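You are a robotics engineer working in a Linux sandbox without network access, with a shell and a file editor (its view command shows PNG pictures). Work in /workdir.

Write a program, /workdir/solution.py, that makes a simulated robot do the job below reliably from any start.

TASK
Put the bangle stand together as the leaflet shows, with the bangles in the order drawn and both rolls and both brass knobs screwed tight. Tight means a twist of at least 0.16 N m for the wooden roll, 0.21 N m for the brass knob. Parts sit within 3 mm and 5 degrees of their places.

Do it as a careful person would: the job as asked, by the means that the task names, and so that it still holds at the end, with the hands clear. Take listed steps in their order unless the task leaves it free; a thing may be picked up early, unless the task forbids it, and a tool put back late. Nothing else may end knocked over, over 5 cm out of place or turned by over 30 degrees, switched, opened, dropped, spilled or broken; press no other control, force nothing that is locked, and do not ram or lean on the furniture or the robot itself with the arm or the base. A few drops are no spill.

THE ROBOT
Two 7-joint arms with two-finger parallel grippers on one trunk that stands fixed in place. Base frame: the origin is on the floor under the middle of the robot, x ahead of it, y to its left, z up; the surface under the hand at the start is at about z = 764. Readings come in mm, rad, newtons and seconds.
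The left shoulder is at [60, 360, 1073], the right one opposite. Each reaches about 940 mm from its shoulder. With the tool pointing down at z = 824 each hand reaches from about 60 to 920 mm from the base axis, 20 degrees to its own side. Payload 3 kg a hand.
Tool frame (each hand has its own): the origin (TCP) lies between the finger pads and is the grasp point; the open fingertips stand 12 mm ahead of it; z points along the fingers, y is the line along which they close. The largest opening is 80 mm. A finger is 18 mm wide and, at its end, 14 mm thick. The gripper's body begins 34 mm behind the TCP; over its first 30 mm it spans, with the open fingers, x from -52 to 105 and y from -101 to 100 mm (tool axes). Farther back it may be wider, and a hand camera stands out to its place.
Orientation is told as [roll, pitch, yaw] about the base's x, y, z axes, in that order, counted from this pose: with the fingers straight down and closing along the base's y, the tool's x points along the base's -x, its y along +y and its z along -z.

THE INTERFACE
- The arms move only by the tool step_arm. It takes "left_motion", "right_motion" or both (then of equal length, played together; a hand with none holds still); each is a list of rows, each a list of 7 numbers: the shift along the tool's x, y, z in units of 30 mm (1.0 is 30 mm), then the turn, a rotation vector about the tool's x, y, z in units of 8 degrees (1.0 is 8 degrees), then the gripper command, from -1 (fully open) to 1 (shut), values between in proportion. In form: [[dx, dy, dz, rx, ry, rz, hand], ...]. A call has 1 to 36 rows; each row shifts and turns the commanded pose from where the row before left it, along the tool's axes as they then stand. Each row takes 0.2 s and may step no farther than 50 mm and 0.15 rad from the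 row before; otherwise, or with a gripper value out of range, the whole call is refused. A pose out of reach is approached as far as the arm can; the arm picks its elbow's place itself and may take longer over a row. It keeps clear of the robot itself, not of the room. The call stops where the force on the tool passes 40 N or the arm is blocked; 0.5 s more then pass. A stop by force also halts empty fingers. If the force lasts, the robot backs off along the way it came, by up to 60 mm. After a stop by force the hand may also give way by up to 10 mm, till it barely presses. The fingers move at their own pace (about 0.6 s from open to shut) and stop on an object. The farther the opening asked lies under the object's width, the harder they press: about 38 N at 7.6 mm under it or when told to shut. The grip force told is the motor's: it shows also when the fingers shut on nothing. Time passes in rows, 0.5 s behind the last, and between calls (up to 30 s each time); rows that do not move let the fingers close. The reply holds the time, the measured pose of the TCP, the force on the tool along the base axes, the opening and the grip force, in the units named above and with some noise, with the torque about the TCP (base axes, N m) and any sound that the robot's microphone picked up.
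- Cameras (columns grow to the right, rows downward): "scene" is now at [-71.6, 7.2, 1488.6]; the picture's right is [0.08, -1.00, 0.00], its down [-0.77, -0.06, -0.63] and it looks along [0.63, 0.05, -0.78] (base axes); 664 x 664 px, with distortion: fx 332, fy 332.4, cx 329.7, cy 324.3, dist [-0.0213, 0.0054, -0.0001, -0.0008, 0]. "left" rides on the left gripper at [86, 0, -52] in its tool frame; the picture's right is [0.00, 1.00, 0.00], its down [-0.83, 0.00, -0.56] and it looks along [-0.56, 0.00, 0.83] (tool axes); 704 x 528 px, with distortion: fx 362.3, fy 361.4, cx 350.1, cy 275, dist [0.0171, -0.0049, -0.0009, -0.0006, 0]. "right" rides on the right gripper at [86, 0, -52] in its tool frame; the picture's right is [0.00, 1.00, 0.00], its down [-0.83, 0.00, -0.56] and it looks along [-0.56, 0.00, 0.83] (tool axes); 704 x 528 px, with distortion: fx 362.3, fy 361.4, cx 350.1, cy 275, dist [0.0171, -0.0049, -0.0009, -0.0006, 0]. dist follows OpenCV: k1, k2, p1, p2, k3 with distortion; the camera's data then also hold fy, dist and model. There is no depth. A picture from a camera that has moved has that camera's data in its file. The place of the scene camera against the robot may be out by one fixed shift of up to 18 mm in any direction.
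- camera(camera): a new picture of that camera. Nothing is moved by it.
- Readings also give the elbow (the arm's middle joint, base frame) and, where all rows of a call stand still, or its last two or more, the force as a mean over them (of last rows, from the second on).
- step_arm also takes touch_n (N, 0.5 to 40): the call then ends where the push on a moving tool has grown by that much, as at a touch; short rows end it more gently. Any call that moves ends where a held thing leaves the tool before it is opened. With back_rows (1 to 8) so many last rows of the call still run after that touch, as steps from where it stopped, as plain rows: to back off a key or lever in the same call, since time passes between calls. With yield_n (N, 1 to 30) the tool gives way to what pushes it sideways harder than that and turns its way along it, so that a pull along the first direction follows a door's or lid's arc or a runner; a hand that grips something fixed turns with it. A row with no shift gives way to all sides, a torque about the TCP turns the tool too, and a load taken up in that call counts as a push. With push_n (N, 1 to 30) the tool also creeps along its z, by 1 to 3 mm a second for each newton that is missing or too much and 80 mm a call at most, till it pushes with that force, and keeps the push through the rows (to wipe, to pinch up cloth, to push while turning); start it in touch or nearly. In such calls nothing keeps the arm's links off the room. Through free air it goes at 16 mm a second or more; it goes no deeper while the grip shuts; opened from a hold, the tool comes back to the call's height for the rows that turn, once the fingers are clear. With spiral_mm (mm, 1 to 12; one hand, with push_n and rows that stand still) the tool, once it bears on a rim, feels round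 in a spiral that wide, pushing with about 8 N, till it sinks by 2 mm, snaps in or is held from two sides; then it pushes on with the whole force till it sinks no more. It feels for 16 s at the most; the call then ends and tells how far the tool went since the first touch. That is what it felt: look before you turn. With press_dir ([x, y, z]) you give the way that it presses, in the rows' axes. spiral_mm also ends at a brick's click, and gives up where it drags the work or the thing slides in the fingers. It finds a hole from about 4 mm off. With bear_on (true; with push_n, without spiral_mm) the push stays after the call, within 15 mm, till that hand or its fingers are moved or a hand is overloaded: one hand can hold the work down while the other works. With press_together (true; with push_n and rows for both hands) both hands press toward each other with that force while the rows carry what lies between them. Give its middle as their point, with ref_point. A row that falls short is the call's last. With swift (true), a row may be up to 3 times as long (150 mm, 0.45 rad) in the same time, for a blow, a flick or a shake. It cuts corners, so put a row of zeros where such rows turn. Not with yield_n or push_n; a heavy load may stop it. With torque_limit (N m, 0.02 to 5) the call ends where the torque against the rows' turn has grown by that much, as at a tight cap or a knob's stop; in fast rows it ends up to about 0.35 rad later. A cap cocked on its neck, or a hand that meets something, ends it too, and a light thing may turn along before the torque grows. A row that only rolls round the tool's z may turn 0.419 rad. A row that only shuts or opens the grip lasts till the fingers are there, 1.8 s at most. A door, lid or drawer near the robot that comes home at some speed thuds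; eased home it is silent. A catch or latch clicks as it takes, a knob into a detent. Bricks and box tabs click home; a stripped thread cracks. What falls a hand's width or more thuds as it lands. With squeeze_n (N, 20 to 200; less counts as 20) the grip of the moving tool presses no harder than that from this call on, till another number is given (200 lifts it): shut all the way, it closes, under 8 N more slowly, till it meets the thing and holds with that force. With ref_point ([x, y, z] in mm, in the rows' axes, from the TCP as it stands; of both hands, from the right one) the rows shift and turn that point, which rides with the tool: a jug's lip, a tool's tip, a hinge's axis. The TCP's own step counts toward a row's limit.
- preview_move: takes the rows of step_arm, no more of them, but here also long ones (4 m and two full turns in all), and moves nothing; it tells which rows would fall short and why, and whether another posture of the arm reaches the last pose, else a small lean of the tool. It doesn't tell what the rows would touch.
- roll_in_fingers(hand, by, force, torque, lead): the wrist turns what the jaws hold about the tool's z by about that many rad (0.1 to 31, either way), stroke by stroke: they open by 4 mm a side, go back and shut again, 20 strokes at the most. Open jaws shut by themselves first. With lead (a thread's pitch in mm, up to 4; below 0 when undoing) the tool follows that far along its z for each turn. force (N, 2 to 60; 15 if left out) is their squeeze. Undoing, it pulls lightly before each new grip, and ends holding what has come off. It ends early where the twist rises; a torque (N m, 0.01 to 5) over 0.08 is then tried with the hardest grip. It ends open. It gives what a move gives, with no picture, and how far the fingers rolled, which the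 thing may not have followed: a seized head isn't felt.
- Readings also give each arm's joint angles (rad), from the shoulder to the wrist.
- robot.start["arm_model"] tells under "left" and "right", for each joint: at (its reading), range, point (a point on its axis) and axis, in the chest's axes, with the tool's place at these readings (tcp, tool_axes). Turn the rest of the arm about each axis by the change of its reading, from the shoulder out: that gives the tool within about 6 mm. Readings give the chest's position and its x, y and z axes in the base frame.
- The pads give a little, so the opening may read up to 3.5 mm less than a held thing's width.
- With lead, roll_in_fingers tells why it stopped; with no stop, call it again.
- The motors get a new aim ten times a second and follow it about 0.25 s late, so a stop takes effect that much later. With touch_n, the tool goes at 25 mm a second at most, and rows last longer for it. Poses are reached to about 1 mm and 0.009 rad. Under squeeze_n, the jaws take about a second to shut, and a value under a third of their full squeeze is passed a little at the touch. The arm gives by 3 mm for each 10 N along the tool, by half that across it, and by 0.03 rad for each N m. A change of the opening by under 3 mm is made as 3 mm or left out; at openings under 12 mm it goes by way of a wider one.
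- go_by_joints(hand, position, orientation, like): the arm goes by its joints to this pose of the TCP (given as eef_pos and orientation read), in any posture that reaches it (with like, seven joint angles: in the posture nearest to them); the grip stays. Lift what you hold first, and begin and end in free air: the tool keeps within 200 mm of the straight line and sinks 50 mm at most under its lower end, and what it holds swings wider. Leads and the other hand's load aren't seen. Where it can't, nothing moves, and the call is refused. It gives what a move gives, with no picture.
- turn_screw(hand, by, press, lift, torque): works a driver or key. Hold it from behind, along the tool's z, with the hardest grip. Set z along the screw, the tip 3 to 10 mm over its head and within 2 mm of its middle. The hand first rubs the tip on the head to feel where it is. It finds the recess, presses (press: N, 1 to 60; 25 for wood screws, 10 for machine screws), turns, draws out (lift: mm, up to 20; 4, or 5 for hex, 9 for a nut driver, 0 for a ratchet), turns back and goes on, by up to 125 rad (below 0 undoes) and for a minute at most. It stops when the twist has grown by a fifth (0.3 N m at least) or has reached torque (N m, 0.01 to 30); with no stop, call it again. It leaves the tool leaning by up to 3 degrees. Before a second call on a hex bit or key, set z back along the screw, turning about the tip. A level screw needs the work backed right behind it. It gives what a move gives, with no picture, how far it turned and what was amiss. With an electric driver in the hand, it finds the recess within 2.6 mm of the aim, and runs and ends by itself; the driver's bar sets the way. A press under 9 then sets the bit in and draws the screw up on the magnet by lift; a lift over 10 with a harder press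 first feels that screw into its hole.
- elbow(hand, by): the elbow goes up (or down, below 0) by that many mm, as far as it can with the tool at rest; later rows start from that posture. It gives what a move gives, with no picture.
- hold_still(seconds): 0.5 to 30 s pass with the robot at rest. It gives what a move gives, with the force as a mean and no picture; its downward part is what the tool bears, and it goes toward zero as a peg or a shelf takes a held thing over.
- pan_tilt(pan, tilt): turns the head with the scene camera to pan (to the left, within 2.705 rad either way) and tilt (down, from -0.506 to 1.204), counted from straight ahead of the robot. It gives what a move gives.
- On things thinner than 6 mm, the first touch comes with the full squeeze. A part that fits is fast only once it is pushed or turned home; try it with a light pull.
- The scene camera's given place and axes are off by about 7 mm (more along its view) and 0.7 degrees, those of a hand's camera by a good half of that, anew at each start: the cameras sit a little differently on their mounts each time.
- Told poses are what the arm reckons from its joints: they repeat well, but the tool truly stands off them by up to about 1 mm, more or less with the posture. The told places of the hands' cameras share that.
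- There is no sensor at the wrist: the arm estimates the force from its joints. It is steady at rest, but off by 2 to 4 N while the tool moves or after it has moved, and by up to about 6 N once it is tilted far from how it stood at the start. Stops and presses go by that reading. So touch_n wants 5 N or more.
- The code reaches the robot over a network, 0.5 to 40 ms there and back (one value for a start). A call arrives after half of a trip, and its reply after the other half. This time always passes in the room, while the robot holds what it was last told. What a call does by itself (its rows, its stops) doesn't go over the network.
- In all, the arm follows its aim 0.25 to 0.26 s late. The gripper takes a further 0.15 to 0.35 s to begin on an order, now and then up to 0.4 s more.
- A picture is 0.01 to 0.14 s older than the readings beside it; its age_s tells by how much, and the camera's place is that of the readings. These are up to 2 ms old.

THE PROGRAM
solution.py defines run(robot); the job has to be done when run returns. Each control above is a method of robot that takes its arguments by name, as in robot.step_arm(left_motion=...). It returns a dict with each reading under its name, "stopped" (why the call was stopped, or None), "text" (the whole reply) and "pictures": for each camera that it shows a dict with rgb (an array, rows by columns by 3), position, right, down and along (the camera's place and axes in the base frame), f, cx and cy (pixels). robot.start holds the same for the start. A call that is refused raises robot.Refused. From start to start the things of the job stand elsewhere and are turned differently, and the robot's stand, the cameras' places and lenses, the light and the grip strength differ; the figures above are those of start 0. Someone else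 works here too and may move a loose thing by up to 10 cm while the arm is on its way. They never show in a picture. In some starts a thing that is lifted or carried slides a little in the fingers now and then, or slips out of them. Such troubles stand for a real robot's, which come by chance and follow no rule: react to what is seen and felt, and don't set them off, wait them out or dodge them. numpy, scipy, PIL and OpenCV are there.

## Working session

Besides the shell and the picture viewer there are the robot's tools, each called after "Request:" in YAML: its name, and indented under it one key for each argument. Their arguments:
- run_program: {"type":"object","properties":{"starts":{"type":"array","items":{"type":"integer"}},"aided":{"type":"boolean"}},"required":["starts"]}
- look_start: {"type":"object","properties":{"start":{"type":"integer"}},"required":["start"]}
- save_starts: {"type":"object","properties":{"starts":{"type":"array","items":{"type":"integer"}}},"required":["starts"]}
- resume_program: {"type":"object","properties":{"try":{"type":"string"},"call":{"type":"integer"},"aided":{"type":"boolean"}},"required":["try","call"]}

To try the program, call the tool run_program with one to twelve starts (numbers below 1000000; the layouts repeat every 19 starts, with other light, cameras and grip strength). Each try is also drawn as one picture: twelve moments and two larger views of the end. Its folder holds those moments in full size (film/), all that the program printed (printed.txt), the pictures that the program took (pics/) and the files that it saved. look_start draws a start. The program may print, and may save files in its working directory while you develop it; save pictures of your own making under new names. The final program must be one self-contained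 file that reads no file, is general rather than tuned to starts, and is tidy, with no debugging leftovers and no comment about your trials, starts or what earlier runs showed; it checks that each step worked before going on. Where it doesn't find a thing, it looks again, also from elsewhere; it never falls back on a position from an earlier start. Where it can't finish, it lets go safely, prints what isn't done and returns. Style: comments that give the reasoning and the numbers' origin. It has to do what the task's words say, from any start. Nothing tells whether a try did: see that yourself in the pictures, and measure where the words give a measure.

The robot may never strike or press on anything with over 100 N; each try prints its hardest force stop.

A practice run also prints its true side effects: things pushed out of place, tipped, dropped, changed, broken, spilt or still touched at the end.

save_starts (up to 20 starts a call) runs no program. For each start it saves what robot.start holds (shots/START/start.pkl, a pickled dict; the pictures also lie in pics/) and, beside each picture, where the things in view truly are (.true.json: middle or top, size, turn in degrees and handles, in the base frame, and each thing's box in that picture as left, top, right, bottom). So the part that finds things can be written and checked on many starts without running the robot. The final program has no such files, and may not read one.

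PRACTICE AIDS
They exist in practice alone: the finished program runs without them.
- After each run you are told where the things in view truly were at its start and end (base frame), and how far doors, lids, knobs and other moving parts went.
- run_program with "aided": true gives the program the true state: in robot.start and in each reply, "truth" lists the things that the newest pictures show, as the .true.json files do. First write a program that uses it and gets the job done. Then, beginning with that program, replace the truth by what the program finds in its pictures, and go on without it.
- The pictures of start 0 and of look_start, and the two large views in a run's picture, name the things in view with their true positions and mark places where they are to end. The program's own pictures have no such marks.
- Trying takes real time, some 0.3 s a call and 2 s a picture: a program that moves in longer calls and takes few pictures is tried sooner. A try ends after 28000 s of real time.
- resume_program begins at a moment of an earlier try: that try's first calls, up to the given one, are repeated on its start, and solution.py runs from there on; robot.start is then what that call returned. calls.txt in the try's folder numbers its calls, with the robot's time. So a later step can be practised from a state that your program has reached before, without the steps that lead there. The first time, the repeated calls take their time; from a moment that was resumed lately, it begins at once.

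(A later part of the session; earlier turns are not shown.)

```bash
cd /workdir/dev && sed -n 1,330p g_job.py
```

```text
# ---------------------------------------------------------------- the job

Step = collections.namedtuple('Step', 'name where seat')


def steps_of_leaflet():
    """The leaflet's steps, with each part's seat in the base's frame."""
    sides = {'left': STUD_Y, 'right': -STUD_Y}
    bangles = [('red', 'blue'), ('yellow', 'white'), ('green', 'purple')]
    layers = [(('roll', 'roll'), BASE_HEIGHT)] + [
        ([f'{colour} bangle' for colour in pair], BASE_HEIGHT + layer * BANGLE_HEIGHT) for layer, pair in enumerate(bangles)]
    steps = [Step(name, side, pose((0, sides[side], z))) for names, z in layers for name, side in zip(names, sides)]
    return (steps + [Step('bar', 'top', pose((BASE_HEIGHT + ROLL_BODY) * Z))]
            + [Step('knob', side, pose((0, y, BASE_HEIGHT + ROLL_BODY + BAR_HEIGHT))) for side, y in sides.items()])


def stud_tip(step):
    """How far the stud that a step's part goes on stands over that part's seat."""
    return BASE_HEIGHT + (BASE_STUD if step.name == 'roll' else ROLL_LENGTH) - step.seat[2, 3]


# A held part is carried this far over the stud's tip.
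CLEAR = 18
UPRIGHT, LYING = np.eye(4), on_its_side(0, 0)
# The twists that the task asks for (N m), and what is added for the error of the arm's torque reading.
TIGHT, TWIST_DOUBT = {'roll': 0.16, 'knob': 0.21}, 0.1
# The fingers sink by up to 3 mm under the push; from this height they touch neither stud nor bar.
SCREW_HEIGHT = {'roll': 60.5, 'knob': 17}
# A stroke runs between these rolls of the wrist, which keep 0.65 rad from the last joint's ends.
STROKE = 2.2
# A part sinks on its stud until the threads meet: four turns before it is home for a roll, six for a knob.
PITCH, TURNS = 1.25, {'roll': 4, 'knob': 6}
# From so far to either side of a seat the camera sees the studs past the held part and the fingers.
ASIDE = {'roll': 35, 'bangle': 15, 'bar': 66, 'knob': 30}
# A hole finds its stud from about 2 mm off. After a miss the aim is moved about, in the tool's x and y.
AIMS = [(0, 0, 0), (-1.5, 0, 0), (1.5, 0, 0), (0, 1.5, 0), (0, -1.5, 0)]
# To reach round the bangles on the stand the hand leans 66 degrees, its TCP 6 mm short of the roll's axis.
# From these heights over the base the pads cover the lower two bangles and the upper two, while
# the hand keeps about 3 mm from base, roll and bar.
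PINCHES = [pointing_down((-6, 0, height), np.pi, 66 * DEG) for height in (17, 28)]
STAND_OFF = shifted(PINCHES[0], (-80, 0, 30))
# The pictures measure a bangle's place to about 0.7 mm; this keeps it within the 3 mm allowed.
CENTRED = 2.2


class Job:
    def __init__(self, robot):
        self.robot, self.room = robot, Room()
        self.arms = [Arm(robot, 'left'), Arm(robot, 'right')]
        self.surveys = 0
        # How far the pending part has been screwed.
        self.screwed = 0
        # Where the base stood at first, and a part that was let go on the stand but not seen there.
        self.home = self.missed = None

    # ------------------------------------------------------------ moving and looking

    def travel(self, arm, goal):
        self.make_room_for(arm)
        for corner in Planner(self.room, arm.held).way(arm, arm.aim, goal, arm.hold if arm.held else None):
            arm.go(corner)

    def park(self, arm):
        if mismatch(arm.tool, arm.rest)[0] > 20:
            corners = [raised(arm.aim, max(0, arm.rest[2, 3] - arm.aim[2, 3])), arm.rest]
            if self.room.board:
                corners = Planner(self.room).way(arm, arm.aim, arm.rest)
            for corner in corners:
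                arm.go(corner)

    def make_room_for(self, arm):
        self.park(self.arms[self.arms[0] is arm])

    def survey(self):
        """Each hand looks down on its half of the table and ahead to the back, from other places each time."""
        x, y = self.room.board.middle[:2] if self.room.board else (640, -20)
        dx, dy = [(0, 0), (-60, 50), (30, -70)][self.surveys % 3]
        self.surveys += 1
        views = []
        for arm in self.arms:
            self.park(arm)
        for arm in self.arms:
            arm.fingers(80)
            for ahead, aside, pitch in ((x - 55, 215, 34), (min(x + 95, 700), 170, 12)):
                arm.go(pointing_down((min(ahead + dx, 710), y + arm.side * (aside + dy), 1080), 0, pitch * DEG))
                views.append(arm.look())
            arm.go(arm.rest)
        if not self.room.take_in(views):
            raise Trouble('the base is not in sight')
        if self.home is None or apart(self.home, self.room.base.frame) > 40:
            self.home = self.room.base.frame

    def inspect(self, arm, part):
        """Looks at a loose part and its neighbours from just above."""
        view, name, before = arm.look(), part.name, part.frame
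        # A lying part may have rolled a little.
        for shift in (4, 11):
            part.frame = before
            if (self.room.refine(part, [view], shift, 5) > (0.6 if part.kind == 'bar' else 0.45)
                    and self.room.name_by_hue(part, [view]) > 0.25 and part.name == name):
                break
        else:
            raise Trouble(f'the {name} is not where it was')
        for other in self.room.loose:
            if other is not part and np.linalg.norm(other.middle - part.middle) < 120:
                before = other.frame
                if not view.inside(view.project(other.cloud)).all() or self.room.refine(other, [view], 3, 3) < 0.5:
                    other.frame = before

    def see_held(self, arm, view, felt=False):
        """Finds how the part lies in the fingers, which leave it free to slide and to swing about their line.

        If it is felt how far the part sticks out, that is left as it is.
        """
        part, guess = arm.held, view.tool @ arm.hold
        for slide, swing in ((2.5, 4), (8, 14)):
            shifts = slide, 0.4, 0.05 if felt and slide < 8 else slide
            frame, score = fit(part.shape, guess, [view], (*shifts, 0.7, swing, 0.7), view.tool)
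            if part.kind == 'knob' and mismatch(guess, frame)[1] < 5 * DEG:
                # A knob is so round that a swing of a few degrees is as likely an error of the fit.
                frame, score = fit(part.shape, guess, [view], (*shifts, 0.1, 0.1, 0.1), view.tool)
            if score > 0.45:
                arm.hold = inverse(view.tool) @ frame
                view.riding.append((part.shape, frame, 1.5))
                return True
        return False

    def see_stand(self, view, about=None):
        """Finds the stand anew; it may have been turned clockwise about a stud that was screwed on."""
        best = None, 0
        for angle in [0] if about is None else np.arange(0, -90, -6) * DEG:
            result = self.room.fit_stand(spun(self.room.base.frame, angle, about), [view], 3.5)
            best = max(best, result, key=lambda each: each[1])
            if best[1] > 0.5 and angle < 0:
                break
        if best[1] < SEEN:
            raise Trouble('the stand is not where it was')
        self.room.move_stand(best[0])

    # ------------------------------------------------------------ fetching a part

    def over_seat(self, arm, part, hold, step):
        """The spin at which the part best goes on its seat, and the cost of that for the arm."""
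        seat, back = self.room.base.frame @ step.seat, inverse(hold)

        def cost(spin):
            tool = raised(seat @ pose(turn=spin * Z), stud_tip(step) + CLEAR) @ back
            if part.kind in TIGHT:
                return arm.strain(arm.upright(tool[:3, 3], 0)) + abs(arm.split(tool)[2] - STROKE) / 10
            return arm.strain(tool) + abs(arm.split(tool)[2]) / 20

        return min((cost(spin), spin) for spin in np.arange(0, 360, 180 if part.kind == 'bar' else 5) * DEG)[::-1]

    def plan_direct(self, part, step):
        """A grip in which the part can go straight on to its seat."""
        seat = raised(self.room.base.frame @ step.seat, stud_tip(step) + CLEAR)
        onward = {arm: 2 * arm.strain(arm.upright(seat[:3, 3] + GRIP_HEIGHTS[part.kind][0] * Z, 0)) for arm in self.arms}
        picks = Planner(self.room, part).picks(self.arms, lambda arm, grip: onward[arm] if grip.fitting else np.inf)
        for _, (arm, grip) in itertools.islice(picks, 8):
            spin, cost = self.over_seat(arm, part, grip.hold, step)
            self.make_room_for(arm)
            hover = raised(grip.tool, HOVER)
            if cost < np.inf and arm.reaches([hover, grip.tool, hover, seat @ pose(turn=spin * Z) @ inverse(grip.hold)]):
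                return Plan(arm, part, grip)
        return None

    def plan_move(self, part, step, stance):
        """A grip in which the part can be set down at a free spot, upright or lying."""
        planner = Planner(self.room, part)

        def tilt_after(_, grip):
            angle = abs(np.pi - lean(grip.hold) - lean(stance))
            return angle / 2 if angle < 62 * DEG else np.inf

        spots, previews = None, 0
        for _, (arm, grip) in itertools.islice(planner.picks(self.arms, tilt_after), 25):
            spots = spots or planner.spots(self.arms, self.room.base.frame @ step.seat, stance)
            places = [place for _, place in itertools.islice(planner.places(arm, grip.hold, grip.width, spots), 2)]
            if places and previews < 10:
                self.make_room_for(arm)
                previews += 1
                there = [raised(grip.tool, HOVER), grip.tool, raised(grip.tool, HOVER)]
                if arm.reaches(there) and any(arm.reaches(there + [raised(place, HOVER), place]) for place in places):
                    return Plan(arm, part, grip, stance)
        return None

    def plan_slide(self, part):
        """A way to slide the bar out of a place where the hand is too wide to grip it."""
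        planner = Planner(self.room, part)
        for _, shift in itertools.islice(planner.shifts(self.arms), 6):
            for _, (arm, grip) in itertools.islice(planner.presses(self.arms, shift), 2):
                self.make_room_for(arm)
                if arm.reaches([raised(grip.tool, HOVER), grip.tool, shifted(grip.tool, shift)]):
                    return Plan(arm, part, grip, shift=shift)
        return None

    def plans(self, step, begun):
        """Ways to get on with a step, the shortest first (None where there is no such way)."""
        base = self.room.base.frame
        parts = sorted((part for part in self.room.loose if part.name == step.name),
                       key=lambda part: (part not in begun, part.middle @ base[:3, 1] * -np.sign(step.seat[1, 3])))
        if not parts:
            raise Trouble(f'no {step.name} is in sight')
        for part in parts:
            yield self.plan_direct(part, step)
            yield self.plan_move(part, step, UPRIGHT)
            if lean(part.frame) > 1:
                yield self.plan_move(part, step, LYING)
            if part.kind == 'bar':
                yield self.plan_slide(part)
        # No finger fits beside the part: its neighbours have to go first.
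        distances = {other: np.linalg.norm(other.middle - parts[0].middle) for other in self.room.loose}
        for other in sorted(distances, key=distances.get)[1:]:
            if distances[other] < 130 and other not in begun:
                yield self.plan_move(other, step, LYING if 1 < lean(other.frame) < 2 else UPRIGHT)

    def fetch(self, step):
        """Gets the step's part straight into a hand that reaches its seat, by way of free spots if need be."""
        inspected, begun = None, []
        for _ in range(14):
            plan = next(filter(None, self.plans(step, begun)), None)
            if not plan:
                raise Trouble(f'no grip fits the {step.name}')
            arm, part, grip, stance, shift = plan
            known = part is inspected and apart(arm.tool, grip.tool) < 40
            if arm.opening != grip.opening:
                arm.fingers(grip.opening)
            self.travel(arm, raised(grip.tool, HOVER))
            if not known:
                self.inspect(arm, part)
                inspected = part
                continue
            if shift is not None:
                self.slide(arm, part, shift)
            else:
                self.take(arm, part, grip)
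                if stance is None:
                    return arm
                self.set_down(arm, step, stance)
            inspected, begun = None, begun + [part]
        raise Trouble(f'the {step.name} does not get nearer to its seat')

    def slide(self, arm, part, shift):
        """Presses on the part and draws it along; the pads hold better on wood than wood on the board."""
        touched = 0 < arm.lower(HOVER + 10) < 14
        if touched:
            arm.play(arm.path(arm.aim, shifted(arm.aim, shift), 5), push_n=8, press_dir=(-arm.aim[2, :3]).tolist())
            part.frame = shifted(part.frame, shift)
        arm.go(raised(arm.tool, HOVER))
        if not touched:
            raise Trouble(f'the fingers did not get onto the {part.name}')

    def take(self, arm, part, grip):
        left = arm.lower(HOVER)
        if 0 < left < 3:
            arm.go(raised(arm.tool, 1.5))
        if left >= 3 or not arm.grip(grip.width):
            arm.fingers(grip.opening)
            arm.go(raised(grip.tool, HOVER))
            raise Trouble(f'the fingers did not get the {part.name}')
        self.room.loose.remove(part)
        arm.held, arm.hold, arm.taken = part, grip.hold, grip
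        arm.go(raised(grip.tool, 35))

    def set_down(self, arm, step, stance):
        """Sets the held part down at a free spot or, if there is none, where it came from."""
        part, width = arm.held, arm.taken.width
        self.see_held(arm, arm.look())
        planner = Planner(self.room, part)
        spots = planner.spots(self.arms, self.room.base.frame @ step.seat, stance)
        places = (tool for _, tool in itertools.islice(planner.places(arm, arm.hold, width, spots), 12))
        tool = next((tool for tool in places if arm.reaches([raised(tool, HOVER), tool])), arm.taken.tool)
        before = arm.hold
        self.travel(arm, raised(tool, 30))
        if self.see_held(arm, arm.look()) and mismatch(before, arm.hold)[1] < 25 * DEG:
            tool = tool @ before @ inverse(arm.hold)
            arm.go(raised(tool, 30))
        if arm.lower(34) > 12:
            arm.go(raised(tool, 40))
            raise Trouble(f'something is in the way of the {part.name}')
        part.frame = arm.tool @ arm.hold
        part.frame = self.room.rests(part)[0]
        if stance is LYING:
            # Fingers that stay close for a moment keep the part from rolling away.
            arm.release(width - 8)
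            arm.wait()
        arm.release(width)
        self.room.loose.append(part)
        arm.go(raised(arm.tool, HOVER))

    # ------------------------------------------------------------ fitting a part

    def seated(self, arm, step):
        """The tool's pose with the held part on its seat."""
        return self.room.base.frame @ step.seat @ inverse(arm.hold)

    def check_held(self, arm, felt=False):
        """Takes a picture and makes sure that the part is still held as it has to be for fitting."""
        part, view = arm.held, arm.look()
        if not self.see_held(arm, view, felt):
            raise Trouble(f'the {part.name} cannot be made out in the fingers')
        tcp = inverse(arm.hold)[:3, 3] - GRIP_HEIGHTS[part.kind][0] * Z
        if arm.hold[2, 2] > -np.cos(12 * DEG) or np.hypot(*tcp[:2]) > (20 if part.kind == 'bar' else 6) or not -3 < tcp[2] < 8:
            raise Trouble(f'the {part.name} has slid in the fingers')
        return view

    def line_up(self, arm, step):
        """Finds the held part and its stud in pictures from either side, which together tell the depth."""
        kind, views = arm.held.kind, []
        lookouts = [pose(side * ASIDE[kind] * Y) for side in (1, -1)]
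        for lookout in sorted(lookouts, key=lambda each: apart(self.seated(arm, step) @ each, arm.tool)):
            self.travel(arm, raised(self.seated(arm, step), stud_tip(step) + CLEAR) @ lookout)
            views.append(self.check_held(arm))
            self.see_stand(views[-1])
        # The arm's reckoning of its height is off by up to 2 mm, so here the stand's height is left free.
        frame, score = self.room.fit_finished(('base', 'roll') if kind == 'roll' else ('roll',), self.room.base.frame,
                                              views, (1.5, 1.5, 2, 0.1, 0.1, 1))
        if score > SEEN:
            self.room.move_stand(frame)
        self.travel(arm, raised(self.seated(arm, step), stud_tip(step) + CLEAR))

    def feel_tip(self, arm, step):
        """Touches the stud with the part's flat underside, beside the hole, to learn how far it sticks out.

        The pictures tell that to about 2 mm, but a knob sinks only 3.5 mm until its thread begins.
        """
        on_tip = raised(self.seated(arm, step), stud_tip(step))
        arm.settle(raised(on_tip, 6) @ pose(8 * Y))
```

```bash
cd /workdir/dev && sed -n 331,640p g_job.py; cat z_dev.py
```

```text
        touched = arm.lower(14)
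        more = arm.tool[2, 3] - on_tip[2, 3]
        arm.go(raised(arm.tool, 6))
        if not touched or abs(more) > 4.5:
            raise Trouble(f'the stud for the {step.name} is not where it is seen')
        arm.hold = shifted(arm.hold, more * Z)

    def come_down(self, arm, step, aim, depth):
        """Lowers the held part until it touches, or to a depth under the stud's tip. Gives how deep it got."""
        threaded = step.name in TIGHT
        if threaded:
            self.feel_tip(arm, step)
        self.check_held(arm, threaded)
        on_tip = raised(self.seated(arm, step), stud_tip(step)) @ pose(aim)
        arm.settle(raised(on_tip, 4))
        arm.lower(4 + depth)
        if threaded:
            # A steady push lets the chamfers find each other.
            arm.play([arm.aim] * 4, push_n=10)
        return on_tip[2, 3] - arm.tool[2, 3]

    def let_go_on_stand(self, arm, step, height=0):
        part = arm.held
        arm.release(arm.taken.width)
        part.frame = raised(self.room.base.frame @ step.seat, height)
        self.room.built.append(part)
        self.room.pending = part

    def put_on(self, step):
        """Fetches the step's part and leaves it on the stand."""
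        arm = self.fetch(step)
        kind, tip = arm.held.kind, stud_tip(step)
        step = step._replace(seat=step.seat @ pose(turn=self.over_seat(arm, arm.held, arm.hold, step)[0] * Z))
        if kind in TIGHT:
            depth, enough = tip, 0.57 * (tip - PITCH * TURNS[kind])
        elif kind == 'bar':
            depth, enough = tip + 4, tip - 4
        else:
            # The palm would meet the stud, so a bangle falls the last 2 to 4 cm, guided by the roll.
            depth = 29 + GRIP_HEIGHTS['bangle'][0]
            enough = depth - 3
        for aim in AIMS:
            self.line_up(arm, step)
            sunk = self.come_down(arm, step, aim, depth)
            if sunk > enough:
                return self.start_thread(arm, step) if kind in TIGHT else self.let_go_on_stand(arm, step)
            arm.go(raised(arm.tool, sunk + CLEAR))
        raise Trouble(f'the {step.name} does not go onto its stud')

    def start_thread(self, arm, step):
        """Makes the first stroke in the grip that brought the part, about the part's own axis."""
        axis, start = (arm.tool @ arm.hold)[:3, 3], arm.split(arm.tool)[2]
        part, arm.held = arm.held, None
        arm.play([spun(arm.aim, -angle, axis) for angle in np.arange(0.135, start + STROKE, 0.135)], push_n=10)
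        self.screwed = start - arm.split(arm.tool)[2]
        arm.held = part
        self.let_go_on_stand(arm, step, PITCH * (TURNS[part.kind] - self.screwed / (2 * np.pi)))

    def see_seated(self, part, seat, view):
        """Finds a part of the stand near its seat. Gives its pose in the seat's frame, or None."""
        seat = self.room.base.frame @ seat
        guess = raised(seat, np.clip(part.frame[2, 3] - seat[2, 3], 0, 6))
        # A bangle can only lie flat on what is under it, but up to 5.5 mm off the axis.
        error = (2.5, 2.5, 0.3, 0.1, 0.1, 0.1) if part.kind == 'bangle' else (1, 1, 2, 0.7, 0.7, 0.5)
        frame, score = fit(part.shape, guess, [view], error, others=self.room.occluders(part))
        if score < SEEN:
            return None
        part.frame = frame
        return inverse(seat) @ frame

    def see_pending(self, arm, step):
        """Looks at the pending part, if need be also from farther back. Gives its pose in its seat's frame."""
        part, start = self.room.pending, arm.aim
        for aside in (0, 30, -30):
            if aside:
                arm.go(raised(start, 30))
                arm.go(raised(start, 30) @ pose(aside * Y))
            view = arm.look()
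            self.see_stand(view, part.frame[:3, 3] if part.kind in TIGHT else None)
            place = self.see_seated(part, step.seat, view)
            if place is not None and self.room.name_by_hue(Part(part.kind, part.frame), [view]) > 0.2:
                if aside:
                    arm.go(raised(start, 30))
                    arm.go(start)
                return place
        self.room.built.remove(part)
        self.missed, self.room.pending = part, None
        raise Trouble(f'the {part.name} is not on its seat')

    def arm_for(self, place):
        """The arm that is at a place already, or else the one that reaches it more easily."""
        return min(self.arms, key=lambda arm: arm.strain(arm.upright(place, 0)) - (apart(arm.tool, pose(place)) < 30))

    # ------------------------------------------------------------ screwing

    def stroke(self, arm, kind):
        """Turns the gripped part as far as the wrist goes, slowly near the thread's end, and opens the fingers.

        If it met resistance, gives the torque reading of the open hand, else None. That reading drifts
        as the arm moves, so the twist has to be counted from a zero taken in the same pose.
        """
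        start, stop = arm.split(arm.tool)[2], None
        fast = min(start + STROKE, 2 * np.pi * TURNS[kind] - 0.6 - self.screwed)
        if fast > 0.1:
            stop = arm.play(arm.rolled(fast, 0.41), push_n=15, torque_limit=0.3)
        for _ in range(4):
            left = arm.split(arm.tool)[2] + STROKE
            if not stop and left > 0.3:
                stop = arm.play(arm.rolled(min(left, 1.4), 0.04), push_n=18, torque_limit=0.3)
        self.screwed += start - arm.split(arm.tool)[2]
        arm.release(WIDTH[kind])
        if not stop:
            return None
        arm.wait()
        return arm.torque

    def twist(self, arm, kind, zero):
        """Twists the gripped part against its stop, a little at a time, and gives the twist that it took.

        The hand presses the stand onto the board, where friction holds it up to about 0.55 N m.
        Beyond that the whole stand turns along, so the thread cannot be stripped.
        """
        for _ in range(8):
            arm.play(arm.rolled(0.03, 1) * 4, push_n=20)
            self.screwed += 0.03
            if arm.torque - zero > TIGHT[kind] + 1.5 * TWIST_DOUBT:
                break
        twist = arm.torque
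        arm.release(WIDTH[kind])
        arm.wait()
        return twist - (zero + arm.torque) / 2

    def tighten(self, step):
        """Screws the pending part home, stroke by stroke, looking at it before each new grip."""
        part, twist, zero = self.room.pending, 0, None
        width, grip_height = WIDTH[part.kind], SCREW_HEIGHT[part.kind]
        arm = self.arm_for(part.frame[:3, 3] + grip_height * Z)
        if apart(arm.tool, part.frame) > 8:
            arm.fingers(opening_for(width))
            self.travel(arm, arm.upright(part.frame[:3, 3] + (grip_height + 50) * Z, STROKE))
        for _ in range(22):
            tight, roll = twist >= TIGHT[part.kind] + TWIST_DOUBT, arm.split(arm.tool)[2]
            arm.go(arm.upright([*arm.tool[:2, 3], max(arm.tool[2, 3], part.frame[2, 3] + grip_height + 10)], roll))
            if not tight and zero is None and roll < STROKE - 0.3:
                arm.play(arm.rolled(roll - STROKE, 0.41))
            place = self.see_pending(arm, step)
            if tight:
                if place[2, 3] > 2.5:
                    raise Trouble(f'the {part.name} is stuck above its seat')
                print(f'The {step.where} {part.name} took a twist of {twist:.2f} N m.')
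                return
            arm.go(arm.upright(part.frame[:3, 3] + (grip_height - min(place[2, 3], 0)) * Z, arm.split(arm.tool)[2]))
            if not arm.grip(width):
                arm.release(width)
                raise Trouble(f'the fingers did not get the {part.name} on its stud')
            if zero is None:
                # The strokes make the stand creep; drawing it back bit by bit keeps it in its place.
                back = (self.home @ step.seat - part.frame)[:3, 3] * [1, 1, 0]
                if np.linalg.norm(back) > 5:
                    arm.play([shifted(arm.aim, 4 * unit(back))])
                zero = self.stroke(arm, part.kind)
            else:
                twist, zero = self.twist(arm, part.kind, zero), None
        raise Trouble(f'the {part.name} does not get tight')

    # ------------------------------------------------------------ centring the bangles

    def plan_pinches(self, seat):
        """Two ways to reach round the bangles over a seat, about at right angles: (arm, turn of the seat)."""
        room, options = self.room, []
        others = np.vstack([room.clutter] + [part.cloud for part in (room.leaflet, *room.loose) if part])
        # The angles count from the robot's side toward the stand's end; below 15 the palm would meet the other roll.
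        for angle, arm in itertools.product(np.arange(15, 136, 7.5), self.arms):
            turn = pose(turn=-np.sign(seat[1, 3]) * angle * DEG * Z)
            tools = [room.base.frame @ seat @ turn @ each for each in (STAND_OFF, *PINCHES)]
            clearance = min(box_distance(apply(inverse(tool), others), hand_boxes(80)) for tool in tools)
            cost = max(map(arm.strain, tools)) + ramp(-clearance, -3, 0) + 0.1 * (apart(arm.tool, tools[0]) > 200)
            if cost < np.inf and clearance > -3:
                options.append((cost, angle, arm, turn))
        pairs = [(a[0] + b[0] + abs(b[1] - a[1] - 90) / 8, (a[2:], b[2:]))
                 for a, b in itertools.combinations(options, 2) if 65 < b[1] - a[1] < 100]
        if not pairs:
            raise Trouble('no arm reaches round the bangles')
        return min(pairs, key=lambda each: each[0])[1]

    def pinch(self, arm, seat, layers):
        """Closes the fingers to just over the bangles' width, which centres them along the fingers' line.

        The lower ones come first, as they take the upper ones along. Gives a view of the result.
        """
        arm.fingers(80)
        self.travel(arm, self.room.base.frame @ seat @ STAND_OFF)
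        self.see_stand(arm.look())
        frame = self.room.base.frame @ seat
        near = frame @ shifted(PINCHES[0], (-32, 0, 6))
        arm.go(near)
        stop = arm.play(arm.path(near, frame @ PINCHES[0], 4), touch_n=8)
        for tool in [] if stop else PINCHES[:layers - 1 or 1]:
            arm.settle(frame @ tool)
            arm.fingers(2 * BANGLE_RADIUS)
            arm.fingers(80)
        arm.go(shifted(arm.tool, -32 * frame[:3, 0]))
        arm.go(frame @ STAND_OFF)
        if stop:
            raise Trouble('the fingers did not get round the bangles')
        view = arm.look()
        self.see_stand(view)
        return view

    def centre(self, side):
        """Centres the bangles on one roll by a pinch from two sides, and checks it on the top one."""
        stack = [(part, step.seat) for part, step in zip(self.room.built, steps_of_leaflet())
                 if part.kind == 'bangle' and step.where == side]
        for _ in range(3):
            for arm, turn in self.plan_pinches(stack[0][1]):
                view = self.pinch(arm, stack[0][1] @ turn, len(stack))
            for part, seat in stack:
                part.frame = self.room.base.frame @ seat
            place = self.see_seated(*stack[-1], view)
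            if place is not None and np.hypot(*place[:2, 3]) < CENTRED:
                return
        raise Trouble(f'the {side} bangles do not come to the middle')

    # ------------------------------------------------------------ the whole

    def do(self, step):
        if step.name == 'centring of the bangles':
            return self.centre(step.where)
        if not self.room.pending:
            self.put_on(step)
        part = self.room.pending
        if part.kind in TIGHT:
            self.tighten(step)
        else:
            above = (self.room.base.frame @ step.seat)[:3, 3] + (stud_tip(step) + CLEAR + 5) * Z
            arm = self.arm_for(above)
            self.travel(arm, pose([*arm.tool[:2, 3], above[2]], arm.tool[:3, :3])
                        if apart(arm.tool, pose(above)) < 25 else arm.upright(above, 0))
            place = self.see_pending(arm, step)
            if place[2, 3] > 2.5:
                raise Trouble(f'the {part.name} is stuck above its seat')
            if part.kind == 'bangle' and np.hypot(*place[:2, 3]) > CENTRED:
                self.centre(step.where)
        part.frame, self.room.pending = self.room.base.frame @ step.seat, None

    def empty_hands(self, step):
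        for arm in self.arms:
            if arm.held:
                upright = (arm.tool @ arm.hold)[2, 2] > 0.7 or arm.held.kind in ('bangle', 'bar')
                self.set_down(arm, step, UPRIGHT if upright else LYING)
            elif arm.squeeze > 4:
                arm.fingers(80)

    def start_afresh(self, steps):
        """Empties the hands and finds everything anew."""
        self.empty_hands(steps[0])
        self.survey()
        part, self.missed = self.missed, None
        if part:
            # A part that was not seen on its seat but lies nowhere else must be there after all.
            part.frame = self.room.base.frame @ steps[0].seat
            self.room.loose = [other for other in self.room.loose if apart(other.frame, part.frame) > 10]
            if sum(other.name == part.name for other in self.room.loose) < sum(step.name == part.name for step in steps):
                self.room.built.append(part)
                self.room.pending = part

    def leave(self, steps):
        """Sets down what is still in a hand and takes the hands out of the way."""
        try:
            if steps:
                self.empty_hands(steps[0])
        except Trouble as trouble:
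            print(f'Letting go where the hand is, as {trouble}.')
        for arm in self.arms:
            try:
                if arm.held:
                    arm.lower(arm.tool[2, 3] - TABLE_Z)
                    arm.release(arm.taken.width)
                    arm.go(raised(arm.tool, HOVER))
                self.park(arm)
            except Trouble as trouble:
                print(f'The {arm.name} hand is not at rest, as {trouble}.')

    def run(self):
        steps, failures, fresh = steps_of_leaflet(), 0, False
        # Screwing the knobs on jolts the stand, which shifts the loose bangles on it.
        steps += [Step('centring of the bangles', step.where, step.seat) for step in steps[-2:]]
        while steps and failures < 7:
            try:
                if not fresh:
                    self.start_afresh(steps)
                    fresh = True
                self.do(steps[0])
                steps, failures = steps[1:], 0
            except Trouble as trouble:
                print(f'Trying again, as {trouble}.')
                failures, fresh = failures + 1, False
        self.leave(steps)
        if steps:
            print('Not done:', ', '.join(f'{step.where} {step.name}' for step in steps))


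def run(robot):
    Job(robot).run()


# ---- development hooks
import sys, os, pickle, re, time, traceback, builtins
LOG=open('log.txt','w'); STATE=dict(truth=[],t=0,n=0,calls=0,t0=time.time())
def log(*a): builtins.print(f"[{STATE['calls']} {STATE['t']:.0f}]",*a,file=LOG,flush=True)
def print(*a): builtins.print(*a); log('PRINT',*a); STATE['troubles']=STATE.get('troubles',0)+str(a[0]).startswith('Trying')
def r1(v,n=1): return np.round(np.array(v,float),n).tolist()
def truth_of(name,near):
    ts=[t for t in STATE['truth'] or [] if t['name'].endswith(name)]
    return min(ts,key=lambda t:np.linalg.norm(np.subtract(t['centre'],near))) if ts else None
def vs(name,shape,frame):
    c=apply(frame,shape.middle); t=truth_of(name,c)
    return f"{name}@{r1(c)} lean{lean(frame)/DEG:.1f}"+(f" err{r1(c-t['centre'])} tilt{t['tilt']} yaw{t['yaw']}" if t else '')
def tool_s(arm,T=None):
    T=arm.tool if T is None else T; sw,yaw,roll=arm.split(T); return f"{arm.name[0]}{r1(T[:3,3])} sw{r1(sw[:2]/DEG,0)} roll{roll:.2f}"
class Spy:
    def __init__(s,r): s.r=r; s.start=r.start; s.Refused=r.Refused
    def __getattr__(s,k):
        def f(**kw):
            if STATE['calls']>STATE.get('limit',1500) or STATE.get('troubles',0)>=STATE.get('most',5): log('LIMIT'); sys.exit('limit')
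            t0=time.time(); rep=getattr(s.r,k)(**kw); STATE['calls']+=1
            if rep.get('truth') is not None: STATE['truth']=rep['truth']
            STATE['t']=rep.get('time_s',STATE['t'])
            if k=='preview_move':
                if 'fall short' in rep['text']: log('  preview',rep['text'][:170])
            elif k=='step_arm':
                h='left' if 'left_motion' in kw else 'right'; o={a:b for a,b in kw.items() if 'motion' not in a}; rows=np.array(kw[h+'_motion'])
                extra=[l[:160] for l in rep['text'].split('\n') if not any(l.startswith(x) for x in ('left_','right_','chest','head','time_s','left joints','right joints','stopped'))]
                log('   .',h[0],len(rows),f"{time.time()-t0:.0f}s",o or '',rep[h+'_eef_pos'],'F',rep[h+'_wrist_force'],'Tz',rep[h+'_torque'][2],'g',rep[h+'_finger_gap'],rep[h+'_gripper_force'],'q',r1(rep[h+'_joint angles']),(rep['stopped'] or '')[:150],extra or '')
            return rep
        return f
def wrap(cls,name,before=None,after=None):
    f=getattr(cls,name)
    def g(*a,**k):
        if before: before(*a,**k)
        r=f(*a,**k)
        if after: after(r,*a,**k)
        return r
    setattr(cls,name,g)
_fit=fit; NAMES={}
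_ss=stand_shape
def stand_shape(kinds):
    s=_ss(kinds); NAMES[id(s)]='+'.join(kinds); return s
def fit(shape,guess,views,error,*a,**k):
    r=_fit(shape,guess,views,error,*a,**k)
    if len(views)<=2 and not STATE.get('quiet'):
        n=[n for n,s in SHAPES.items() if s is shape]; tag=NAMES.get(id(shape),'')
        n=n or ['base']*bool(tag)
        if n: shape=SHAPES[n[0]]; log(f"    fit{len(views)} {tag} {r[1]:.2f} moved{r1(apply(r[0],shape.middle)-apply(guess,shape.middle))} {mismatch(guess,r[0])[1]/DEG:.1f}deg",vs(n[0],shape,r[0]),f"hd{heading(r[0][:3,1])/DEG-90:.1f}" if n[0] in('base','bar') else '')
    return r
def saved(v,arm):
    STATE['n']+=1; log('  look',STATE['n'],tool_s(arm)); j=STATE['job']; r=j.room
    pickle.dump(dict(hand=v.hand,pic=v.lens,camera=v.camera,tool=v.tool,gap=v.gap,truth=STATE['truth'],held=arm.held and (arm.held.kind,arm.hold),hue=r.board_hue,clutter=np.float32(r.clutter),
        board=r.board and r.board.frame,leaflet=r.leaflet and r.leaflet.frame,base=r.base and r.base.frame,built=[(p.kind,p.name,p.frame) for p in r.built],loose=[(p.kind,p.name,p.frame) for p in r.loose]),open(f"v{STATE['n']:03}.pkl",'wb'))
wrap(Arm,'look',after=saved)
def took(ok,room,views):
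    STATE['quiet']=False; log('SURVEY',ok,f"real {time.time()-STATE['t0']:.0f}",' | '.join(f"{p.name} {r1(p.middle,0)} L{lean(p.frame)/DEG:.0f}" for p in room.things()))
wrap(Room,'take_in',before=lambda *a:STATE.update(quiet=True),after=took)
wrap(Job,'do',before=lambda j,s:log('STEP',s.name,s.where,f"real {time.time()-STATE['t0']:.0f}"),after=lambda r,j,s:log('DONE',' | '.join(vs(p.name,p.shape,p.frame) for p in (j.room.base,j.room.built[-1]))))
wrap(Job,'plan_direct',after=lambda r,j,p,s:log(' direct',p.name,r1(p.middle,0),r and tool_s(r.arm,r.grip.tool)))
wrap(Job,'plan_move',after=lambda r,j,p,s,st:log(' move',p.name,r1(p.middle,0),'upright' if st is UPRIGHT else 'lying',r and tool_s(r.arm,r.grip.tool),r and r.grip[2:4]))
wrap(Job,'plan_slide',after=lambda r,j,p:log(' slide',r1(p.middle,0),r and tool_s(r.arm,r.grip.tool),r and r1(r.shift)))
wrap(Job,'set_down',after=lambda r,j,a,*_:log(' SETDOWN',tool_s(a),vs(j.room.loose[-1].name,j.room.loose[-1].shape,j.room.loose[-1].frame)))
wrap(Job,'see_held',after=lambda r,j,a,v,*_:log('  held',r,'tcp',r1(inverse(a.hold)[:3,3]),f"tilt{180-lean(a.hold)/DEG:.1f}"))
wrap(Job,'come_down',after=lambda r,j,a,s,aim,d:log(' CAMEDOWN',f"sunk {r:.1f}",'aim',aim[:2],'xy',r1((inverse(j.seated(a,s))@a.tool)[:2,3]),vs(a.held.name,a.held.shape,a.tool@a.hold),'|',vs('roll' if s.name!='roll' else 'base',SHAPES['roll' if s.name!='roll' else 'base'],j.room.base.frame@pose((0,s.seat[1,3] or 58,20)) if s.name!='roll' else j.room.base.frame)))
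wrap(Job,'feel_tip',before=lambda j,a,s:STATE.update(hz=a.hold[2,3]),after=lambda r,j,a,s:log(' FELT',f"{a.hold[2,3]-STATE['hz']:.1f}"))
wrap(Job,'see_pending',after=lambda r,j,a,s:log(' ONSTAND',s.name,r1(r[:3,3]),f"lean{lean(r)/DEG:.1f} screwed{j.screwed:.2f}"))
def seated(r,j,p,seat,v):
    if p.kind!='bangle': return
    t=truth_of(p.name,p.middle); ro=truth_of('roll',p.middle)
    log('  SEATED',p.name,r if r is None else r1(r[:3,3]),'true',t and ro and r1(j.room.base.frame[:2,:2].T@np.subtract(t['centre'],ro['centre'])[:2]))
wrap(Job,'see_seated',after=seated)
wrap(Job,'plan_pinches',after=lambda r,j,s:log(' PINCHPLAN',[(a.name,round(heading(t[:3,0])/DEG)) for a,t in r]))
def stand_truth():
    T=STATE['truth'] or []; rs=[t for t in T if t['name'].endswith('roll') and t['tilt']<20 and 830<t['centre'][2]<850]; out=[f"{t['name'][-4:]}{t['centre'][:2]}"+f"t{t['tilt']}"*bool(t['tilt']) for t in rs]
    for t in T:
        if t['name'].endswith(' bangle') and t['centre'][2]>795 and rs:
            r=min(rs,key=lambda r:np.linalg.norm(np.subtract(r['centre'],t['centre']))); out.append(f"{t['name'][:3]}{np.subtract(t['centre'],r['centre'])[:2].astype(int).tolist()}"+f"t{t['tilt']}"*bool(t['tilt']))
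    return ' '.join(out).replace('.0','').replace(', ',',')
wrap(Job,'pinch',after=lambda r,j,*a:log(' PINCHED',stand_truth()))
wrap(Job,'twist',after=lambda r,j,a,k,z:log(' TWIST',f'{r:.2f} zero {z}'))
def resume(j):
    d,n,k,lim=open('/workdir/dev/resume.txt').read().split(); r=j.room; STATE['limit']=int(lim)
    for i in range(1,int(n)+1):
        e=pickle.load(open(f'/workdir/runs/{d}/v{i:03}.pkl','rb')); j.arms[e['hand']=='right'].mount=inverse(e['tool'])@e['camera']
    r.board_hue,r.clutter=e['hue'],e['clutter']; r.board,r.leaflet,r.base=[Part(x,e[x]) for x in('board','leaflet','base')]
    for l in('built','loose'):
        for kk,nn,f in e[l]:
            p=Part(kk,f); p.name=nn; getattr(r,l).append(p)
    for a in j.arms: a.opening=round(a.gap)
    st=steps_of_leaflet(); u,_,vt=np.linalg.svd(r.base.frame[:3,:3]); r.base.frame[:3,:3]=u@vt; j.home=r.base.frame
    for p,s in zip(r.built,st): p.frame=r.base.frame@s.seat
    if len(r.built)>int(k): r.pending=r.built[-1]
    do,afresh=Job.do,Job.start_afresh; skip=[(s.name,s.where) for s in st[:int(k)]]
    Job.do=lambda j,s:None if (s.name,s.where) in skip else STATE.__setitem__('go',1) or do(j,s)
    Job.start_afresh=lambda j,s:afresh(j,s) if STATE.get('go') else None
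def run(robot):
    j=STATE['job']=Job(Spy(robot))
    if robot.start['time_s']>1: resume(j)
    try: j.run()
    except Exception: log(traceback.format_exc()); raise
    log('END',f"real {time.time()-STATE['t0']:.0f}")
```

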